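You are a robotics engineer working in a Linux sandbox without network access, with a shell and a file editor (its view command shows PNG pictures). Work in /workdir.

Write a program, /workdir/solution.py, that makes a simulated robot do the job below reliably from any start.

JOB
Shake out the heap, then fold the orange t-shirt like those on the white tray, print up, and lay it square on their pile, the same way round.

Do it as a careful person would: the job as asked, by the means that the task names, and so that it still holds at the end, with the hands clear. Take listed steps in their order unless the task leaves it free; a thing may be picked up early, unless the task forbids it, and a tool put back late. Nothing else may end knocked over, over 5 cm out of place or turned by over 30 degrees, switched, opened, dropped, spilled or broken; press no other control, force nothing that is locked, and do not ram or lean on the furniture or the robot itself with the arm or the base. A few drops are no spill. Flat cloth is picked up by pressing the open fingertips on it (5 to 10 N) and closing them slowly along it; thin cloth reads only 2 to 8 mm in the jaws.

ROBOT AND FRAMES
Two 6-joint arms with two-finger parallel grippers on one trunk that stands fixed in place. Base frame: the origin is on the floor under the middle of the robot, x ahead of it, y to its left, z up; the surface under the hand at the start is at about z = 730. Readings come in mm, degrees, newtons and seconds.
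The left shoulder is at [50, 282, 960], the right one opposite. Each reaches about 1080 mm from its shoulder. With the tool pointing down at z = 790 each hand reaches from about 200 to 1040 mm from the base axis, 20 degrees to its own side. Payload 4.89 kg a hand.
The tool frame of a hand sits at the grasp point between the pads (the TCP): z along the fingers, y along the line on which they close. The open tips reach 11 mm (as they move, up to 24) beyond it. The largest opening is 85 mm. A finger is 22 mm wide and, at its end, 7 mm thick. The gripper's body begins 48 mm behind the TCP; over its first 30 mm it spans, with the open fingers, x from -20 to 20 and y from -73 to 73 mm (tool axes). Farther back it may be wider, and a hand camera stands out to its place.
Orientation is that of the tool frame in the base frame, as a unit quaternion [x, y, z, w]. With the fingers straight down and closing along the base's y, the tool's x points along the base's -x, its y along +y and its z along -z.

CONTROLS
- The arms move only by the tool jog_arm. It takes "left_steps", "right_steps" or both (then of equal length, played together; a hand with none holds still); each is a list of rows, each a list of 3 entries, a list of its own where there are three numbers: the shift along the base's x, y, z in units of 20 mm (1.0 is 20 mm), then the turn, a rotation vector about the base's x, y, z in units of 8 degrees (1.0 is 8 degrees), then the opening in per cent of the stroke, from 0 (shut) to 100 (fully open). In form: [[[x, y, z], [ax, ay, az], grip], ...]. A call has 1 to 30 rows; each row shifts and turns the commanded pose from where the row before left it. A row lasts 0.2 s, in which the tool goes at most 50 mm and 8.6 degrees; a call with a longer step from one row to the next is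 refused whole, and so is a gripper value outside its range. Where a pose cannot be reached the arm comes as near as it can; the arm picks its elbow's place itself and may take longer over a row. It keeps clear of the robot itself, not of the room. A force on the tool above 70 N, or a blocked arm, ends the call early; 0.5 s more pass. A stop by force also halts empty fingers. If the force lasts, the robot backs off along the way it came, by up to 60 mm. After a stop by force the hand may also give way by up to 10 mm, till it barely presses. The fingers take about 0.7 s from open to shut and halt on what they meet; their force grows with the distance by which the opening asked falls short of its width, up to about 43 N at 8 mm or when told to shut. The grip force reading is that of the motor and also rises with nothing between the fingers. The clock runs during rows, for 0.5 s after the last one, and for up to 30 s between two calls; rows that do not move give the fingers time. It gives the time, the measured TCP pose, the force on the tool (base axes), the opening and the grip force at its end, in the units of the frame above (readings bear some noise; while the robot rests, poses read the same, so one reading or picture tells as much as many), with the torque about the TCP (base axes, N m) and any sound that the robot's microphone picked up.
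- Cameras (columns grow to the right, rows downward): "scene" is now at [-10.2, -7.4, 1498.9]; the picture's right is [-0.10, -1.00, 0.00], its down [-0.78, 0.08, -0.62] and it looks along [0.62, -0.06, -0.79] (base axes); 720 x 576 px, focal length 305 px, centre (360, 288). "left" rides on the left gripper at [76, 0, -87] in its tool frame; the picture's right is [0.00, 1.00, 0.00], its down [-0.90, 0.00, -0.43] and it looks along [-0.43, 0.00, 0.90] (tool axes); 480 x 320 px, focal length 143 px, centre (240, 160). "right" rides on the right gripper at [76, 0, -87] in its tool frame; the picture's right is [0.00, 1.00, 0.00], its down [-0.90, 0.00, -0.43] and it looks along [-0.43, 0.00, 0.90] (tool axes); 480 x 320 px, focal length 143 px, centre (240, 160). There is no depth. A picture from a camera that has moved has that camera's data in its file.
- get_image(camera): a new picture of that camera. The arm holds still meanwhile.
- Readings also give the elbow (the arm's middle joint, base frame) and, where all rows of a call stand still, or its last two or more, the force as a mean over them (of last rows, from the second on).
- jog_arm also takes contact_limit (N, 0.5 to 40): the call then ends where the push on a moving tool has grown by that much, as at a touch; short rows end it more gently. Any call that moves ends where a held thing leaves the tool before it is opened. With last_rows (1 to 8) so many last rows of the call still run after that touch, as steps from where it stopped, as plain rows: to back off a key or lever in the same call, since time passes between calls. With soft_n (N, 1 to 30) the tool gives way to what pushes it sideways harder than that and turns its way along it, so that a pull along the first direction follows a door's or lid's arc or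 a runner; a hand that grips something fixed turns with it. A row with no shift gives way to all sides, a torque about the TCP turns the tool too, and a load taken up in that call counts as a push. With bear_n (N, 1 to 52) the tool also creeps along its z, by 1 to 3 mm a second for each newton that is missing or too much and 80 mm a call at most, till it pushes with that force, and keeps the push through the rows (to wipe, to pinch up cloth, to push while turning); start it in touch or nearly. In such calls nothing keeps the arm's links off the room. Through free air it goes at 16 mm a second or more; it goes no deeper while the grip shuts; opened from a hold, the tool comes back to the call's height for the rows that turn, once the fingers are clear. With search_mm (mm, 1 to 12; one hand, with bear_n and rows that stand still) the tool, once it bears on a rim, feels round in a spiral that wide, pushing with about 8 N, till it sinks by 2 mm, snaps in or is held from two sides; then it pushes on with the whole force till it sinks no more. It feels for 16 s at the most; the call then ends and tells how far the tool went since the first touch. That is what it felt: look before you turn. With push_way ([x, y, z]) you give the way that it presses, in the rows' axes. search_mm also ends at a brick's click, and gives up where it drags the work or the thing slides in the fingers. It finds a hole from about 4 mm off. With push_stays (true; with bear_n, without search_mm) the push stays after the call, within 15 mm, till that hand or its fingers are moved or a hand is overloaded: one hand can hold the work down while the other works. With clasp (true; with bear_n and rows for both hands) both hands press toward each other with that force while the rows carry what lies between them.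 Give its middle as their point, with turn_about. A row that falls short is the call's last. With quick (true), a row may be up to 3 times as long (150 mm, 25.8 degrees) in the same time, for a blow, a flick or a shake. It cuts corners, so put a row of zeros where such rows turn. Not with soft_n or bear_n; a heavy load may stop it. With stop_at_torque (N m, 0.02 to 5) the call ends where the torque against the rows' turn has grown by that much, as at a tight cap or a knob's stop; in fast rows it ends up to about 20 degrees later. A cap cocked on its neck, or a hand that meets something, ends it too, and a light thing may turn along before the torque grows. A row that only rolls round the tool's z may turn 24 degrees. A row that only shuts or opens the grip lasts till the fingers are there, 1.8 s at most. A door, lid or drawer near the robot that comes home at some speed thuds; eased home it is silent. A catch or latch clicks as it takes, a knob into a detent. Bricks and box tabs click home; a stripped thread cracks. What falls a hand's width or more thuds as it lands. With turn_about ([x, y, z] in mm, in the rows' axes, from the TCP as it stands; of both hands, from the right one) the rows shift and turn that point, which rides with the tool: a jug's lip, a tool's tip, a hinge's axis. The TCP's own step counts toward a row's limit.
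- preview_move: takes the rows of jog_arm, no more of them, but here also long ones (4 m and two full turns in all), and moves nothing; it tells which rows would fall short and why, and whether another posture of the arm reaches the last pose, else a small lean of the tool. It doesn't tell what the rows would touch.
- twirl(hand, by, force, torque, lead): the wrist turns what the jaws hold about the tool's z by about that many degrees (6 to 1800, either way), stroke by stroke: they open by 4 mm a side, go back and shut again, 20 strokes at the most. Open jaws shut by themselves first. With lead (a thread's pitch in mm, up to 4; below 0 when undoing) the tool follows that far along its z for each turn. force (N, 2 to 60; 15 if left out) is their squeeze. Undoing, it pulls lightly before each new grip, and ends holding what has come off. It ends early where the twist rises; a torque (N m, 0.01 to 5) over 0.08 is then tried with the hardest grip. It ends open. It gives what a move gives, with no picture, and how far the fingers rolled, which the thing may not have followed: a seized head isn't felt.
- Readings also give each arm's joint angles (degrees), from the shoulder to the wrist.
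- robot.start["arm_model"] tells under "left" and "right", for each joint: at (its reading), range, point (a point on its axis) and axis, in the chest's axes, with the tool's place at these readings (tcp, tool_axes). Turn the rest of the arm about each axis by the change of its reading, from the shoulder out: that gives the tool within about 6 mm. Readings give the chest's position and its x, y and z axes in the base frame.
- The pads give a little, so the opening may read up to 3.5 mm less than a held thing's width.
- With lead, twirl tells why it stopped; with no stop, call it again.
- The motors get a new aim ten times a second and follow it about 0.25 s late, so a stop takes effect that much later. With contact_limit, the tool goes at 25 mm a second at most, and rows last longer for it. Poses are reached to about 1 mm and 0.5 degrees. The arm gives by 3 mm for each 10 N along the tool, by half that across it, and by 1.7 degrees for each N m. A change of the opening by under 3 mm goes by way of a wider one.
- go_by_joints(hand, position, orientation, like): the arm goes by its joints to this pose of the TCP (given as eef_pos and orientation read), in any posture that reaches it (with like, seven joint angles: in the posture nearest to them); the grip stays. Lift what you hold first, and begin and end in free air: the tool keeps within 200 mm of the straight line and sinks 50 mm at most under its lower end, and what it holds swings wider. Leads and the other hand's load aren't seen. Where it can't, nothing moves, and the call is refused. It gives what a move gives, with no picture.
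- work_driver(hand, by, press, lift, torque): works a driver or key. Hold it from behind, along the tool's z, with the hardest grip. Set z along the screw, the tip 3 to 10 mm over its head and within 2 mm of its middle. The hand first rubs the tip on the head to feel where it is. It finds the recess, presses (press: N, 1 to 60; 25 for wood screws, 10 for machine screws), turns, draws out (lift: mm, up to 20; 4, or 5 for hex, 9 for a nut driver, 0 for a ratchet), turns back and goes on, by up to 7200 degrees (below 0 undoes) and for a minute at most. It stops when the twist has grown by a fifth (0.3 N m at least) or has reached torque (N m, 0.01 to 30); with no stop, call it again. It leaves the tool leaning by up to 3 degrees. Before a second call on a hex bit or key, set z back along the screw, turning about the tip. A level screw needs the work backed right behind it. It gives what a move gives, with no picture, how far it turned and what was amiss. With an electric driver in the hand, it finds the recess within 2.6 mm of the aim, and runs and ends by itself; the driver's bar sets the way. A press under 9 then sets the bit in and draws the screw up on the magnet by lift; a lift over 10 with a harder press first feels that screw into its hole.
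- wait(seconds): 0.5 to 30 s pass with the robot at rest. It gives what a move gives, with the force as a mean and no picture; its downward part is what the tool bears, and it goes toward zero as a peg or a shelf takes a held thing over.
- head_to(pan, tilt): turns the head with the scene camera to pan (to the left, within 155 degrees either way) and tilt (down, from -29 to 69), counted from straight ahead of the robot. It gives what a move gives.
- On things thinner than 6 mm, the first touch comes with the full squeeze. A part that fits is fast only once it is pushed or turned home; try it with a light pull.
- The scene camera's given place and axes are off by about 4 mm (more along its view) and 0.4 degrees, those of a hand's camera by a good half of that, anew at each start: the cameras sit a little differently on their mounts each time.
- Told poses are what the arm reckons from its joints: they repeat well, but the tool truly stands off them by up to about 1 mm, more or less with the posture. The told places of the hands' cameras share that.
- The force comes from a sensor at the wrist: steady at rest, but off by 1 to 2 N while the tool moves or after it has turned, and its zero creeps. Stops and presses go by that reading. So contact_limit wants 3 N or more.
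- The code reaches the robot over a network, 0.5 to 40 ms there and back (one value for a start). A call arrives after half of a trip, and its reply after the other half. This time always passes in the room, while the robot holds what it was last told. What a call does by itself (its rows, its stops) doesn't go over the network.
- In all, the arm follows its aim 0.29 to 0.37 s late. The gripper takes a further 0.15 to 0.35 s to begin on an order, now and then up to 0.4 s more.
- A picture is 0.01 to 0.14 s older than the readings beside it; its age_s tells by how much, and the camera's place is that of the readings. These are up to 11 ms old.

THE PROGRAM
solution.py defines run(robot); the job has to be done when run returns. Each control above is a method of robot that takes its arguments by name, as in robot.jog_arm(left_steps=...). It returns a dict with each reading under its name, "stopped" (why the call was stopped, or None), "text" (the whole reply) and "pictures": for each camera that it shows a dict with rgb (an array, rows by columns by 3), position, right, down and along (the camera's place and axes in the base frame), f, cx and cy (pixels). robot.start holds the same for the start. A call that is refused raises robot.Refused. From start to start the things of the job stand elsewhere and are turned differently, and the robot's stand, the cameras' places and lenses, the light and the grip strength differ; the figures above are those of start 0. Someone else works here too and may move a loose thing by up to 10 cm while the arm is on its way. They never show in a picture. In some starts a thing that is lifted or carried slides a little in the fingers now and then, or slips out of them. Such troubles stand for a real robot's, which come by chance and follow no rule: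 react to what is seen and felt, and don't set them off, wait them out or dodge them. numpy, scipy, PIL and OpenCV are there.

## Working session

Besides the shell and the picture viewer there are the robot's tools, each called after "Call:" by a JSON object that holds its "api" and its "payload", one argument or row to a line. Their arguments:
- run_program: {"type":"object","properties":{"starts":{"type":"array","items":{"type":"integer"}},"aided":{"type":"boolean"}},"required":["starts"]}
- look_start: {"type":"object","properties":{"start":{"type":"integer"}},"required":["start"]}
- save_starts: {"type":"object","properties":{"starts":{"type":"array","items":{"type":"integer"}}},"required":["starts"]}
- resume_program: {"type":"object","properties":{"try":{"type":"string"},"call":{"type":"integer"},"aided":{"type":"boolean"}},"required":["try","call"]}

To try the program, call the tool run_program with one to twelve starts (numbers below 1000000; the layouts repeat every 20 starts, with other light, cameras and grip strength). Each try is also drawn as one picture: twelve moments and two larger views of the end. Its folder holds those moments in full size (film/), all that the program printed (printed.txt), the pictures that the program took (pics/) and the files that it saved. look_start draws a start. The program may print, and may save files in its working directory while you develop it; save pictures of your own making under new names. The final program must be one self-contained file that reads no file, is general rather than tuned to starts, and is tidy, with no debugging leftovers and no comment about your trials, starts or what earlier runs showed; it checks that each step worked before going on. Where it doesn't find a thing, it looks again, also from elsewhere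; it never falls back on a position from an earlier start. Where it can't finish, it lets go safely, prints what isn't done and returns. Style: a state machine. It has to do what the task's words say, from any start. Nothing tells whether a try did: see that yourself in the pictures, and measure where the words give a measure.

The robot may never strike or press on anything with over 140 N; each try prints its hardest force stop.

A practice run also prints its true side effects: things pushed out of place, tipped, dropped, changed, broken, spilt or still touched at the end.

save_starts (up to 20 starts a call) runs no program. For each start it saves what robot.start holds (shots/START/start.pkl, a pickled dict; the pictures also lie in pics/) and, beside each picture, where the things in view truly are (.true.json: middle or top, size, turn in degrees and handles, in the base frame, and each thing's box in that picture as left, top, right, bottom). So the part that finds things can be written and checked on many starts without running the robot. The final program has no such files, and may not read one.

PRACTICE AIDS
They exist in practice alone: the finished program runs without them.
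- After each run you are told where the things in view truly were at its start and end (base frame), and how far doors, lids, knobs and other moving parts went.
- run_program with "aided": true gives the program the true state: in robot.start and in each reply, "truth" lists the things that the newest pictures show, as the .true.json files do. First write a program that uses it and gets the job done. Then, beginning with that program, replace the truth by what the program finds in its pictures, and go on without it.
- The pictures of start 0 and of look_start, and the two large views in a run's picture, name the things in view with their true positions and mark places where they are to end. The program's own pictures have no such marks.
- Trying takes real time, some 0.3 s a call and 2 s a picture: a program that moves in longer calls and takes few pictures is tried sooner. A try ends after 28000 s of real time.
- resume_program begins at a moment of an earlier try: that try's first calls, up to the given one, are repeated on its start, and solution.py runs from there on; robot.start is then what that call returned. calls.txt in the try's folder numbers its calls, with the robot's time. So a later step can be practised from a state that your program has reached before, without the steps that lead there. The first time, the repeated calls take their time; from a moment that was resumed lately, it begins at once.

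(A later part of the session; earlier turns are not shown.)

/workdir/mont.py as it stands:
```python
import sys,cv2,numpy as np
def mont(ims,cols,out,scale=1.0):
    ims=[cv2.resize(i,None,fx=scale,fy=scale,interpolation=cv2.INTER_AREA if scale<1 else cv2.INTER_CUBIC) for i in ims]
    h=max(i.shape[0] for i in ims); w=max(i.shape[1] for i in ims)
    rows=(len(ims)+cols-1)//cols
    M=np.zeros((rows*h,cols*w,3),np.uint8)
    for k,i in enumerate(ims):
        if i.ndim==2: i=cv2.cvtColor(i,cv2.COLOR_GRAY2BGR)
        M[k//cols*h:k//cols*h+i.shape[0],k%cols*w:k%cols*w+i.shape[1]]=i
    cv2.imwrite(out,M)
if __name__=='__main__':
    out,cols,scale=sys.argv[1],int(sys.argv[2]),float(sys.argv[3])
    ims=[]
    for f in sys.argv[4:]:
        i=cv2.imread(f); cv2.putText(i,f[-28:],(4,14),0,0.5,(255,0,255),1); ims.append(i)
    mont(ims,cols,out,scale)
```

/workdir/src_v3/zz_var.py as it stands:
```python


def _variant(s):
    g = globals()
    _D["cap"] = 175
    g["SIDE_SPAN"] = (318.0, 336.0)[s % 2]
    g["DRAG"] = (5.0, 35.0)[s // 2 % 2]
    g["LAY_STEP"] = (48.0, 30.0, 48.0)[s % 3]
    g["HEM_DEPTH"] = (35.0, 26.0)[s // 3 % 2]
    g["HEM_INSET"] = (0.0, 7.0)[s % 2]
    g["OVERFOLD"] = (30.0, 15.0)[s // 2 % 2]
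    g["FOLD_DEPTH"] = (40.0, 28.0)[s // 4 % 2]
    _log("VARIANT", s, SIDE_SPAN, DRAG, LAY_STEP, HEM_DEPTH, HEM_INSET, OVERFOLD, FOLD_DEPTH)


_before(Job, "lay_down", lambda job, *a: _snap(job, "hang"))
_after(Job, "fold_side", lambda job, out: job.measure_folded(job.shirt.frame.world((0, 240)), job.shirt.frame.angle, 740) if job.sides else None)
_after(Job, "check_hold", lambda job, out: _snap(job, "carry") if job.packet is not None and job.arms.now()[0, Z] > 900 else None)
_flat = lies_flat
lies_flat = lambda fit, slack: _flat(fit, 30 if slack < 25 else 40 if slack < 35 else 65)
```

```bash
cd /workdir; cat src/z_dbg.py src/zz_var.py mock.py; cat mz.py; ls runs | tail -50
```

```text
# ===================================================================== DEBUG LAYER (experiments)
import time as _time, traceback as _tb, pickle as _pickle
_IDS = {0: 575.4, 1: 535.1, 2: 547.3, 3: 654.6, 4: 624.2, 5: 604.2, 6: 582.7, 7: 625.7, 8: 614.4, 9: 630.0, 10: 631.2, 11: 633.8, 12: 637.1, 13: 621.3, 14: 571.7, 15: 641.9, 16: 648.8, 17: 510.4, 18: 526.3, 19: 550.5}
_D = {"n": 0, "clock": 0.0, "truth": None, "pic": None, "calls": 0}


def _log(*a):
    with open("log.txt", "a") as f:
        print(_time.strftime("%X"), "t=%.1f #%d" % (_D["clock"], _D["calls"]), *a, file=f)


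def _r(x):
    return np.round(np.asarray(x, float), 1).tolist()


def _draw(name, view, centre, half=(300, 330), lines=(), dots=(), text="", scale=1.0):
    im = np.ascontiguousarray(np.clip(view.rgb, 0, 255).astype(np.uint8)[..., ::-1])
    im = cv2.resize(im, None, fx=scale, fy=scale, interpolation=cv2.INTER_CUBIC)
    px = lambda p: np.round((to_cell(p) + 0.5) * scale - 0.5).astype(np.int32)
    for l, c in lines:
        cv2.polylines(im, [px(l)], True, c, 1)
    for d, c in dots:
        cv2.circle(im, tuple(px(d).tolist()), 3, c, -1)
    c = px(centre); h = (np.array(half) / CELL * scale).astype(int)
    im = cv2.getRectSubPix(im, (2 * int(h[1]), 2 * int(h[0])), (float(c[0]), float(c[1])))[::-1, ::-1].copy()
    for k, t in enumerate(text.split("\n")):
        cv2.putText(im, t, (3, 12 + 13 * k), 0, 0.42, (255, 0, 0), 1)
    _D["n"] += 1
    cv2.imwrite("d%02d_%s.png" % (_D["n"], name), im)


def _snap(job, name, cams=("scene",)):
    for cam in cams:
        p = job.arms.robot.get_image(camera=cam)["pictures"][cam]
        _D["n"] += 1
        cv2.imwrite("d%02d_%s_%s.png" % (_D["n"], name, cam), np.ascontiguousarray(p["rgb"][..., ::-1]))


class _Stop(Exception):
    pass


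class _Spy:
    def __init__(self, robot):
        self._r, self.start, self.Refused = robot, robot.start, robot.Refused

    def __getattr__(self, name):
        def call(**kw):
            out = getattr(self._r, name)(**kw)
            _D["calls"] += 1
            _D["clock"] = out.get("clock", _D["clock"])
            if name == "get_image":
                _D["pic"] = out["pictures"][kw["camera"]]
                T = [x for x in (out.get("truth") or []) if "club" in x["name"]]
                _D["truth"] = T[0] if T else None
                _log("  pic", kw["camera"], T and {k: T[0].get(k) for k in ("own_corners", "neck", "lies_open", "top_z", "centre", "corners")})
            elif name == "jog_arm":
                _log("  jog", len(kw["left_steps"]), {k: v for k, v in kw.items() if "steps" not in k}, out["stopped"] or "",
                     *[(out[h + "_eef_pos"], out[h + "_opening"], out[h + "_wrist_force"]) for h in HANDS],
                     "TEXT " + out["text"].replace("\n", " | ") if out["stopped"] or "reach" in out.get("text", "") or "short" in out.get("text", "") else "")
            elif name == "preview_move":
                _log("  preview", out["text"][:200].replace("\n", " | "))
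            return out
        return call


def _after(cls, name, hook):
    inner = getattr(cls, name)

    def outer(self, *a, **kw):
        out = inner(self, *a, **kw)
        hook(self, out, *a)
        return out
    outer.__name__ = name
    setattr(cls, name, outer)


def _before(cls, name, hook):
    inner = getattr(cls, name)

    def outer(self, *a, **kw):
        hook(self, *a)
        return inner(self, *a, **kw)
    outer.__name__ = name
    setattr(cls, name, outer)


def _inspected(job, out):
    fit = job.shirt
    sl, body, hem = shortfalls(fit)
    text = "%d/%d ov %.2f fol %.2f A %d logo %d\nbody %s hem %.0f sl %s\n%s %s" % (_D["id"], job.spreads, fit.overlap, fit.followed.mean(), fit.patch.area / 1000, fit.patch.logo is not None,
        body.round().astype(int), hem, sl.round().astype(int), out.__name__, job.hold.kind if out.__name__ == "shake_out" else "")
    _log("INSPECT", text.replace("\n", " "), _r(fit.frame.origin), round(fit.frame.angle, 1))
    dots = []
    if _D["truth"] and _D["truth"].get("own_corners"):
        dots += [(np.array(k[:2]), (255, 255, 255) if i < 2 else (0, 0, 0)) for i, k in enumerate(_D["truth"]["own_corners"])]
    lines = [(fit.frame.world(SHAPE), (255, 255, 0))] if fit.overlap > 0.7 else []
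    if out.__name__ == "shake_out":
        lines.append((job.hold.corners, (255, 0, 255)))
        dots.append((job.hold.corners[0], (255, 0, 0)))
    _draw("inspect", View(_D["pic"]), (560, 200), (340, 380), lines, dots, text, 0.8)


def _measured(job, box, near, angle, z):
    text = "%d size %s out %.0f fill %.2f" % (_D["id"], _r(box.size), box.stick_out, box.fill)
    _log("FOLDED", text, _r(box.frame.origin), box.frame.angle)
    _draw("folded", View(_D["pic"], z), box.frame.origin, (220, 300), [(box.corners, (255, 255, 0))], (), text, 1.5)


def _piled(job, out, near):
    _log("PILE", _r(job.pile.frame.origin), round(job.pile.frame.angle, 1), _r(job.pile.size), round(job.pile_z, 1), "out %.0f" % job.pile.stick_out)


def _finished(job):
    p = job.look_over("right", job.pile.frame.origin, job.pile_z, 330, 0)
    _draw("final", View(p, job.pile_z + 14), job.pile.frame.origin, (200, 200), [(job.pile.corners, (255, 255, 0))], (), str(_D["id"]), 2.0)


def _profile(job, name, frame, z):
    """side view from the left hand, leaning"""
    both = PARKED.copy()
    both[0, XY], both[0, Z], both[0, YAW], both[0, LEAN] = frame.origin + (0, 235), z + 15, -90, (0, -35)
    job.arms.move(shifted(both, up=np.array([200, 0])), both)
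    _snap(job, name, ("left",))
    job.arms.move(shifted(both, up=np.array([200, 0])))


def _state(name):
    def hook(job):
        _log("STATE", name)
        if _D["clock"] > _D.get("cap", 1e9) and name == "shake_out" or _D["clock"] > _D.get("cap", 1e9) + 60 and name in ("inspect", "survey"):
            raise _Stop()
    return hook


_after(Job, "inspect", _inspected)
_after(Job, "measure_folded", _measured)
_after(Job, "measure_pile", _piled)
_after(Job, "survey", lambda job, out: _log("LAYOUT", _r(job.layout.origin), _r(job.stage)))
_after(Job, "find_corners", lambda job, out, hold, *a: _log("CORNERS", _r(hold.corners), _r(out - hold.corners)))
_after(Job, "stretch", lambda job, out, *a: _log("STRETCH", round(out)))
_before(Job, "recover", lambda job: _snap(job, "recover"))
_before(Job, "finish", _finished)
_before(Job, "finish", lambda job: _profile(job, "profile", job.pile.frame, job.pile_z))
for _n in ("survey", "inspect", "shake_out", "smooth_hem", "smooth_sleeves", "fold_side", "fold_half", "stack", "recover", "finish"):
    _before(Job, _n, _state(_n))
_run = run


def run(robot):
    _D["id"] = min(_IDS, key=lambda s: abs(_IDS[s] - robot.start["left_eef_pos"][0]))
    _variant(_D["id"])
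    try:
        _run(_Spy(robot))
    except _Stop:
        _log("CAPPED")
    except Exception:
        _log(_tb.format_exc())
        print(_tb.format_exc()[-600:])
    _log("END")


def _variant(s):
    g = globals()
    _D["cap"] = 165
    g["TILT"] = (15.0, 9.0, 20.0)[s % 3]
    g["SIDE_SPAN"] = (332.0, 346.0)[s // 3 % 2]
    g["DRAG"] = 20.0
    g["HEM_PINCH"] = bool(s // 2 % 2)
    g["HEM_DEPTH"] = (35.0, 28.0)[s % 2]
    g["HEM_INSET"] = 4.0
    g["OVERFOLD"] = (25.0, 12.0)[s // 6 % 2]
    g["LIFTED"], g["CARRIED"] = ((-1, 1), (-1, -1), (1, -1), (1, 1), (-1, -1), (1, -1), (-1, 1), (-1, -1), (1, -1), (1, 1), (1, -1), (-1, 1))[s % 12]
    _log("VARIANT", s, "tilt", TILT, "span", SIDE_SPAN, "pinch", HEM_PINCH, HEM_DEPTH, OVERFOLD, "lifted", LIFTED, "carried", CARRIED)


_before(Job, "lay_down", lambda job, *a: _snap(job, "hang") if job.spreads > 2 else None)
_after(Job, "fold_side", lambda job, out: job.measure_folded(job.shirt.frame.world((0, 240)), job.shirt.frame.angle, 740) if job.sides and 0 else None)
_after(Job, "check_hold", lambda job, out: _snap(job, "carry") if job.packet is not None and job.arms.now()[0, Z] > 900 else None)
_flat = lies_flat
lies_flat = lambda fit, slack: _flat(fit, 80 if _D["clock"] > 150 else slack + 5)
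"""Dry run with painted pictures: catches crashes, too long rows and unreachable poses."""
import sys,os,pickle,json,numpy as np,cv2,shutil
from scipy.spatial.transform import Rotation as Rot
sys.path.insert(0,'/workdir')
import kin,coll
class Refused(Exception): pass
G={}
class Mock:
    Refused=Refused
    def __init__(s,start,check=True):
        s.start=pickle.load(open(f'/workdir/shots/{start}/start.pkl','rb'))
        T=json.load(open(f'/workdir/shots/{start}/pics/000_scene.true.json'))['things']
        s.pile=max([t for t in T if t['name'].startswith('folded')],key=lambda t:t['centre'][2])
        s.heap=np.array([t for t in T if 'club' in t['name']][0]['centre'][:2])
        s.st={k:v for k,v in s.start.items() if k not in('pictures','arm_model')}
        s.st['text']=''
        s.q={h:np.array(s.start[h+'_joint angles'])[kin.IDX] for h in('left','right')}
        s.check=check; s.shape=None; s.logo=None; s.job_n=1
        sc={k:(np.array(v) if isinstance(v,list) else v) for k,v in s.start['pictures']['scene'].items()}; s.sc=sc
        v=G['View'](sc); hp=min(v.patches(G['MAP_XY'][...,0]>0),key=lambda p:np.linalg.norm(p.centre-s.heap))
        s.shape=hp.outline; s.bg=sc['rgb'].copy()
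        m=np.zeros(s.bg.shape[:2],np.uint8); cv2.fillPoly(m,[G['project'](sc,np.c_[hp.outline,np.full(len(hp.outline),734)]).astype(np.int32)],1)
        s.bg=cv2.inpaint(s.bg,cv2.dilate(m,np.ones((15,15),np.uint8)),5,cv2.INPAINT_TELEA)
        s.extra=[]
    def jog_arm(s,left_steps=None,right_steps=None,quick=False,contact_limit=None,**kw):
        n=0; Q={}
        if left_steps and right_steps: assert len(left_steps)==len(right_steps)
        s.st['stopped']=None
        if contact_limit: left_steps=left_steps[:1]; right_steps=right_steps[:1]; s.st['stopped']='contact'
        for h,rows in(('left',left_steps),('right',right_steps)):
            if not rows: continue
            json.dumps(rows)
            assert 1<=len(rows)<=30; n=len(rows)
            p=np.array(s.st[h+'_eef_pos']); r=Rot.from_quat(s.st[h+'_orientation'])
            for k,(d,a,g) in enumerate(rows):
                m=3 if quick else 1
                assert np.linalg.norm(d)*20<=50*m+1e-6,('long',d); assert np.linalg.norm(a)*8<=8.6*m+1e-6,('turn',a); assert 0<=g<=100
                p=p+np.array(d)*20; r=Rot.from_rotvec(np.array(a)*8,degrees=True)*r
                if s.check and (k%3==2 or k==n-1):
                    s.q[h],e=kin.ik(h,p,r,s.q[h])
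                    Q.setdefault(k,{})[h]=s.q[h].copy()
                    if e>2: print('   !!! UNREACHABLE call',G['_D']['calls'],h,p.round(0),round(e,1),s.q[h].round(0))
            tip=p[2]+23*r.apply([0,0,1])[2]; s.st[h+'_wrist_force']=[0,0,max(0,(734.5-tip)*2.4)]
            s.st[h+'_eef_pos']=p.round(1).tolist(); s.st[h+'_orientation']=r.as_quat().tolist(); s.st[h+'_opening']=max(3.0,g*0.85)
            s.st[h+'_joint angles']=np.insert(s.q[h],2,0).tolist()
        g=min([coll.gaps(q['left'],q['right'],1)[0] for q in Q.values()],default=(99,))
        if g[0]<45: G['_log']('!!! NEAR',g,s.st['left_eef_pos'],s.st['right_eef_pos'])
        d=np.subtract(s.st['left_eef_pos'],s.st['right_eef_pos']); L=np.linalg.norm(d[:2]); lim=getattr(s,'lim',300 if s.job_n<3 else 370)
        if s.st['left_eef_pos'][2]>1200 and L>lim:
            s.st['left_wrist_force']=(-d/L*(L-lim)*.1).tolist(); s.st['right_wrist_force']=(d/L*(L-lim)*.1).tolist()
        s.st['clock']+=n*0.2+0.7
        return dict(s.st,pictures={})
    def preview_move(s,**kw): return dict(s.st,text='every row is in reach')
    def wait(s,seconds): s.st['clock']+=seconds; return dict(s.st)
    def head_to(s,pan,tilt): return dict(s.st)
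    def paint(s,p,pts,z,col):
        cv2.fillPoly(p['rgb'],[np.round(G['project'](p,np.c_[pts,np.broadcast_to(z,len(pts))])*8).astype(np.int32)],col,shift=3)
    def get_image(s,camera):
        F=G['Frame']; ring=np.array([G['unit'](a) for a in range(0,360,20)])*45
        if camera=='scene': p=dict(s.sc,rgb=s.bg.copy())
        else:
            r=Rot.from_quat(s.st[camera+'_orientation'])
            p=dict(position=np.array(s.st[camera+'_eef_pos'])+r.apply([76,0,-87]),right=r.apply([0,1,0]),down=r.apply([-.903,0,-.43]),along=r.apply([-.43,0,.903]),f=143,cx=240,cy=160,rgb=np.full((320,480,3),170,np.uint8))
            f=F(s.pile['centre'][:2],s.pile['yaw']-90)
            s.paint(p,f.world([[-107,-122],[107,-122],[107,122],[-107,122]]),790,(200,90,30)); s.paint(p,f.world(ring+[0,28]),796,(200,200,200))
        s.paint(p,s.shape,s.z if hasattr(s,'z') else 736,(200,90,30))
        if s.logo is not None: s.paint(p,s.logo+ring,s.z if hasattr(s,'z') else 736,(200,200,200))
        return {'pictures':{camera:p},'text':'','stopped':None}
if __name__=='__main__':
  for st in sys.argv[1:]:
    shutil.rmtree('/tmp/mock',ignore_errors=True); os.makedirs('/tmp/mock'); os.chdir('/tmp/mock')
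    G.clear(); exec(compile(open('/workdir/solution.py').read(),'/workdir/solution.py','exec'),G)
    m=Mock(int(st)); F=G['Frame']; S=G['SHAPE']
    def laid(job,out):
        n=job.spreads; m.logo=None; m.job_n=n+1
        if n==1: m.shape=job.stage+np.array([[-140,-200],[-140,200],[110,160],[100,-150]])
        elif n==2:
            f=F(job.stage+(310,0),180); m.shape=f.world(S)
            if int(st)%2: m.logo=f.world((0,150))
        else:
            m.shape=job.layout.world(S)
            if n==3: m.logo=job.layout.world((0,150))
    def side(job,out,*a):
        if not job.sides: m.shape=job.layout.world([[-107,20],[-50,0],[50,0],[107,20],[107,478],[-107,478]])
    def half(job,out):
        if G['LIFTED']<0: m.shape=job.layout.world([[-107,240],[107,240],[107,478],[-107,478]]); m.logo=job.layout.world((0,325))
        else: m.shape=job.layout.world([[-107,240],[107,240],[107,0],[-107,0]])
    def stacked(job,out):
        f=job.pile.frame; m.shape=f.world([[-107,-122],[107,-122],[107,122],[-107,122]]); m.logo=f.world((0,28)); m.z=815
    G['_after'](G['Job'],'shake_out',laid); G['_after'](G['Job'],'fold_side',side); G['_after'](G['Job'],'fold_half',half); G['_after'](G['Job'],'stack',stacked)
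    G['run'](m); print('END',st,m.st['clock'])
    print(''.join(l for l in open('log.txt') if '  jog' not in l and '  pic' not in l and 'STATE' not in l))
"""mz.py RUN PATTERN [scale] [maxcols] [starts]: one row per start"""
import sys,glob,cv2,numpy as np,re
from mont import mont
run,pat=sys.argv[1],sys.argv[2]; sc=float(sys.argv[3]) if len(sys.argv)>3 else 1; mc=int(sys.argv[4]) if len(sys.argv)>4 else 7
dirs=sorted(glob.glob(f'runs/{run}_start*'),key=lambda d:int(d.split('start')[1]))
if len(sys.argv)>5: dirs=[d for d in dirs if d.split('start')[1] in sys.argv[5].split(',')]
rows=[]
for d in dirs:
    fs=sorted([f for f in glob.glob(d+'/d*.png') if re.search(pat,f.split('/')[-1])],key=lambda f:int(re.findall(r'/d(\d+)_',f)[0]))
    ims=[]
    for f in fs:
        i=cv2.imread(f)
        if 'scene' in f:
            h,w=i.shape[:2]; i=i[max(h//2-270,0):h//2+130,w//2-290:w//2+130]; i=cv2.resize(i,(304,272),interpolation=cv2.INTER_AREA)
        cv2.putText(i,d.split('start')[1]+':'+f.split('/')[-1][:-4],(3,i.shape[0]-5),0,0.42,(255,0,255),1); ims.append(i)
    if ims: rows.append(ims[:mc] if mc>0 else ims[mc:])
n=max(map(len,rows)); flat=[]
for r in rows: flat+=r+[np.zeros((2,2,3),np.uint8)]*(n-len(r))
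mont(flat,n,'v/a.png',sc)
005_start9
006_start0
006_start1
006_start10
006_start11
006_start2
006_start3
006_start4
006_start5
006_start6
006_start7
006_start8
006_start9
007_start0
008_start0
008_start1
008_start10
008_start11
008_start2
008_start3
008_start4
008_start5
008_start6
008_start7
008_start8
008_start9
009_start0
009_start1
009_start10
009_start11
009_start2
009_start3
009_start4
009_start5
009_start6
009_start7
009_start8
009_start9
010_start0
010_start1
010_start10
010_start11
010_start2
010_start3
010_start4
010_start5
010_start6
010_start7
010_start8
010_start9
```

```bash
cd /workdir; python3 mz.py 010 inspect 0.62 10; python3 -c "
import cv2; print(cv2.imread('v/a.png').shape)"
```

```text
(2028, 1880, 3)
```

View /workdir/v/a.png

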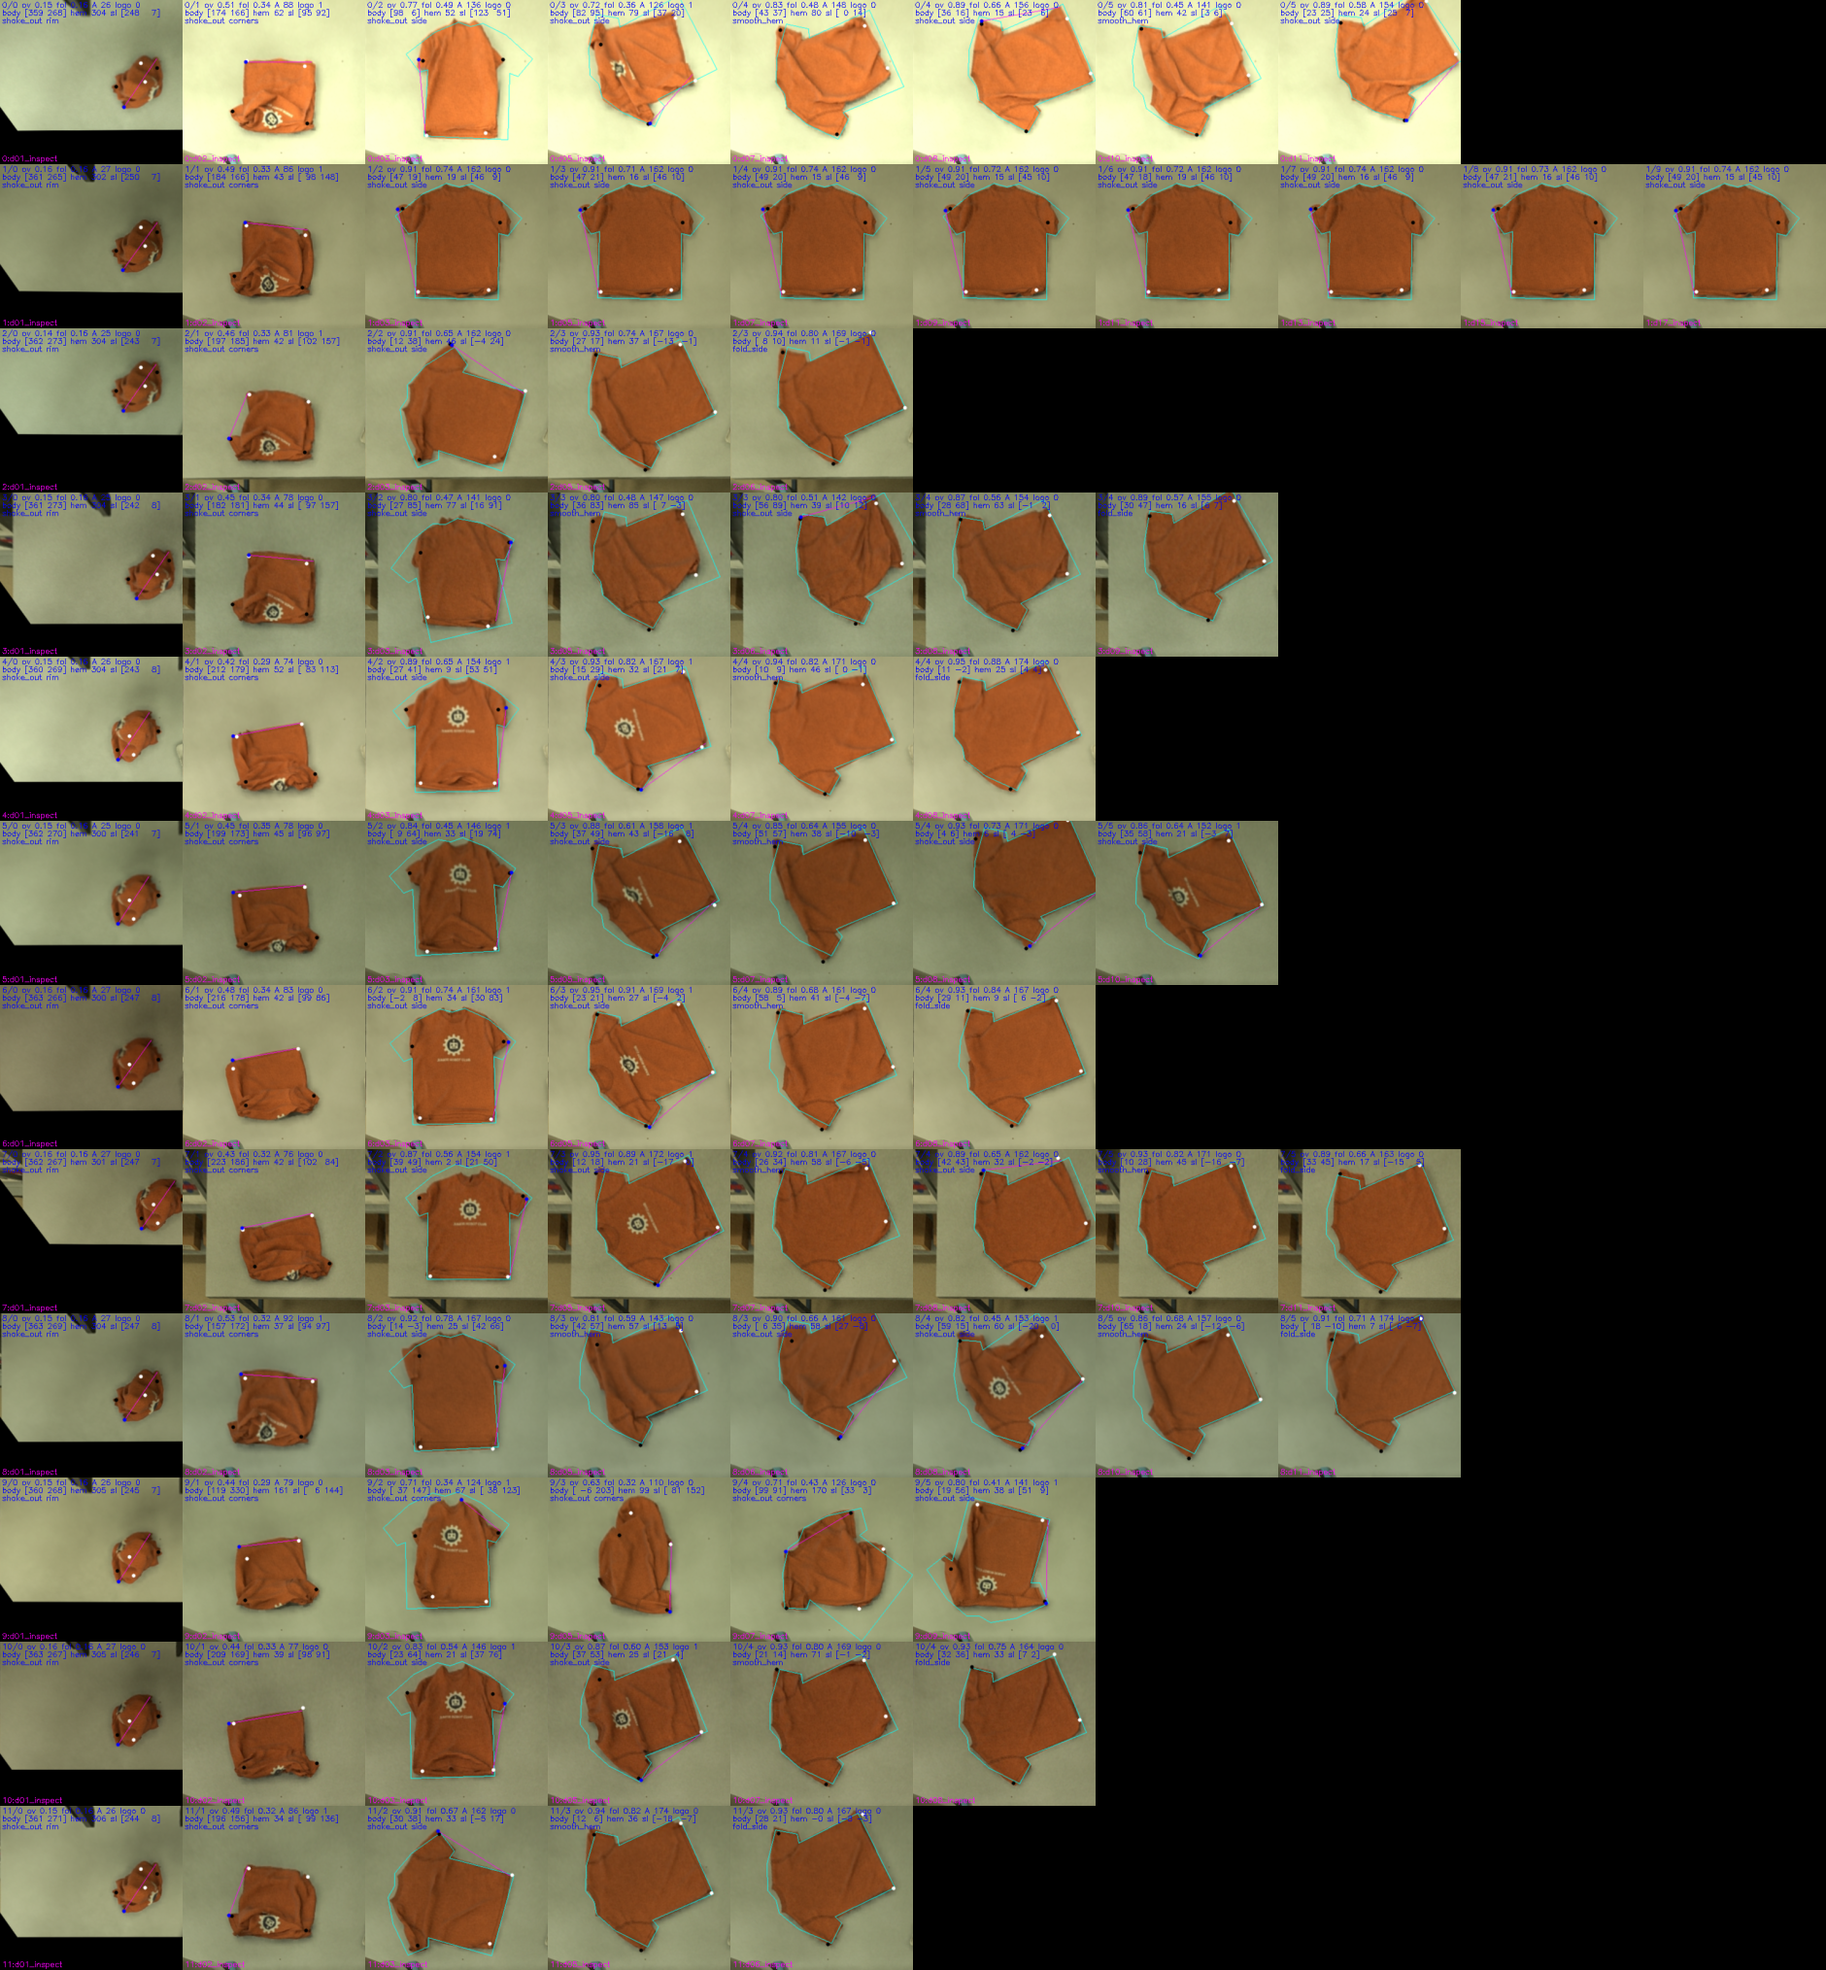

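View /workdir/start0/pics/000_scene.png

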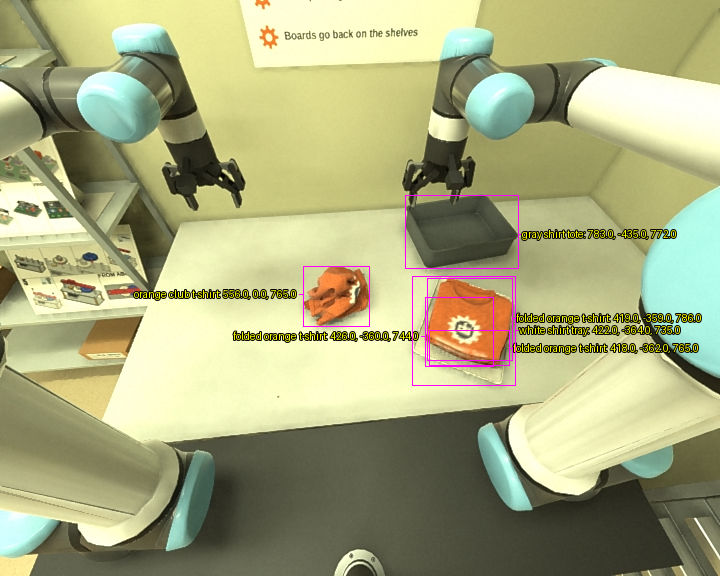

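```bash
cd /workdir; python3 mz.py 010 'folded|final|profile' 0.55 6 2,3,4,6,7,8,10,11; python3 -c "
import cv2; print(cv2.imread('v/a.png').shape)"; grep -h -E "FOLDED|PILE|VARIANT" runs/010_start{3,6,11}/log.txt; tail -5 runs/010_start11/log.txt | cut -c1-600; ls runs/010_start11; cat runs/010_start11/printed.txt
```

```text
(1760, 1056, 3)
04:01:05 t=0.0 #0 VARIANT 3 tilt 15.0 span 346.0 pinch True 28.0 25.0 lifted 1 carried 1
04:01:16 t=7.4 #6 PILE [402.7, -323.8] -164.7 [204.5, 222.8] 791.5 out 7
04:35:03 t=214.8 #128 FOLDED 3 size [190.1, 443.7] out 26 fill 0.93 [641.0, 129.2] 300.561545000046
04:37:26 t=236.9 #138 PILE [403.0, -324.1] -164.8 [205.2, 223.6] 789.8 out 7
04:37:31 t=240.8 #140 FOLDED 3 size [193.3, 232.0] out 5 fill 0.95 [584.7, 217.7] 299.561545000046
04:01:36 t=0.0 #0 VARIANT 6 tilt 15.0 span 332.0 pinch True 35.0 12.0 lifted -1 carried 1
04:01:45 t=7.4 #6 PILE [381.8, -306.1] 187.2 [204.9, 223.4] 794.0 out 7
04:29:03 t=198.8 #112 FOLDED 6 size [204.5, 471.3] out 9 fill 0.93 [612.2, 132.8] 291.0228732727218
04:31:24 t=220.5 #122 PILE [381.6, -306.4] 187.2 [204.7, 223.6] 793.5 out 7
04:31:28 t=223.5 #124 FOLDED 6 size [218.7, 239.2] out 13 fill 0.90 [666.8, 4.0] 475.0228732727218
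04:01:33 t=0.0 #0 VARIANT 11 tilt 20.0 span 346.0 pinch True 28.0 12.0 lifted -1 carried 1
04:01:43 t=7.2 #6 PILE [415.8, -330.0] 159.8 [204.3, 224.4] 796.5 out 7
04:27:20 t=173.8 #102 FOLDED 11 size [181.5, 459.7] out 9 fill 0.95 [609.9, 160.4] 294.432920001194
04:30:06 t=195.5 #112 PILE [415.6, -330.8] 160.1 [205.6, 224.8] 796.0 out 7
04:30:10 t=199.2 #114 FOLDED 11 size [188.7, 231.4] out 4 fill 0.95 [672.2, 21.3] 473.432920001194
04:34:15 t=222.8 #124   jog 5 {}  ([415.7, -82.8, 1029.5], 85.1, [4.3, -5.2, 0.0]) ([520.8, -330.0, 1132.3], 84.7, [-4.9, 2.7, -4.1]) 
04:34:18 t=225.8 #125   jog 12 {}  ([520.0, 430.0, 1133.7], 85.1, [4.3, -5.6, -1.5]) ([471.3, -330.9, 1038.8], 84.7, [-0.4, 0.6, 0.2]) 
04:34:19 t=225.8 #126   pic right {'own_corners': [[486.0, -344.0, 818.0], [475.0, -396.0, 816.0], [434.0, -340.0, 802.0], [404.0, -373.0, 821.0]], 'neck': [514.0, -361.0, 799.0], 'lies_open': 0.26, 'top_z': 833.0, 'centre': [401.0, -326.0, 810.0], 'corners': [[273.0, -376.0, 816.0], [472.0, -457.0, 803.0], [542.0, -275.0, 805.0], [337.0, -204.0, 820.0]]}
04:34:21 t=228.7 #127   jog 11 {}  ([520.4, 430.0, 1132.4], 85.1, [4.1, -5.0, -1.3]) ([519.6, -330.2, 1133.5], 84.7, [-4.8, 2.7, -4.5]) 
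04:34:21 t=228.7 #127 END
calls.txt
d01_inspect.png
d02_inspect.png
d03_inspect.png
d04_hang_scene.png
d05_inspect.png
d06_inspect.png
d07_folded.png
d08_folded.png
d09_carry_scene.png
d10_profile_left.png
d11_final.png
film
film.png
log.txt
pics
printed.txt
solution.py
```

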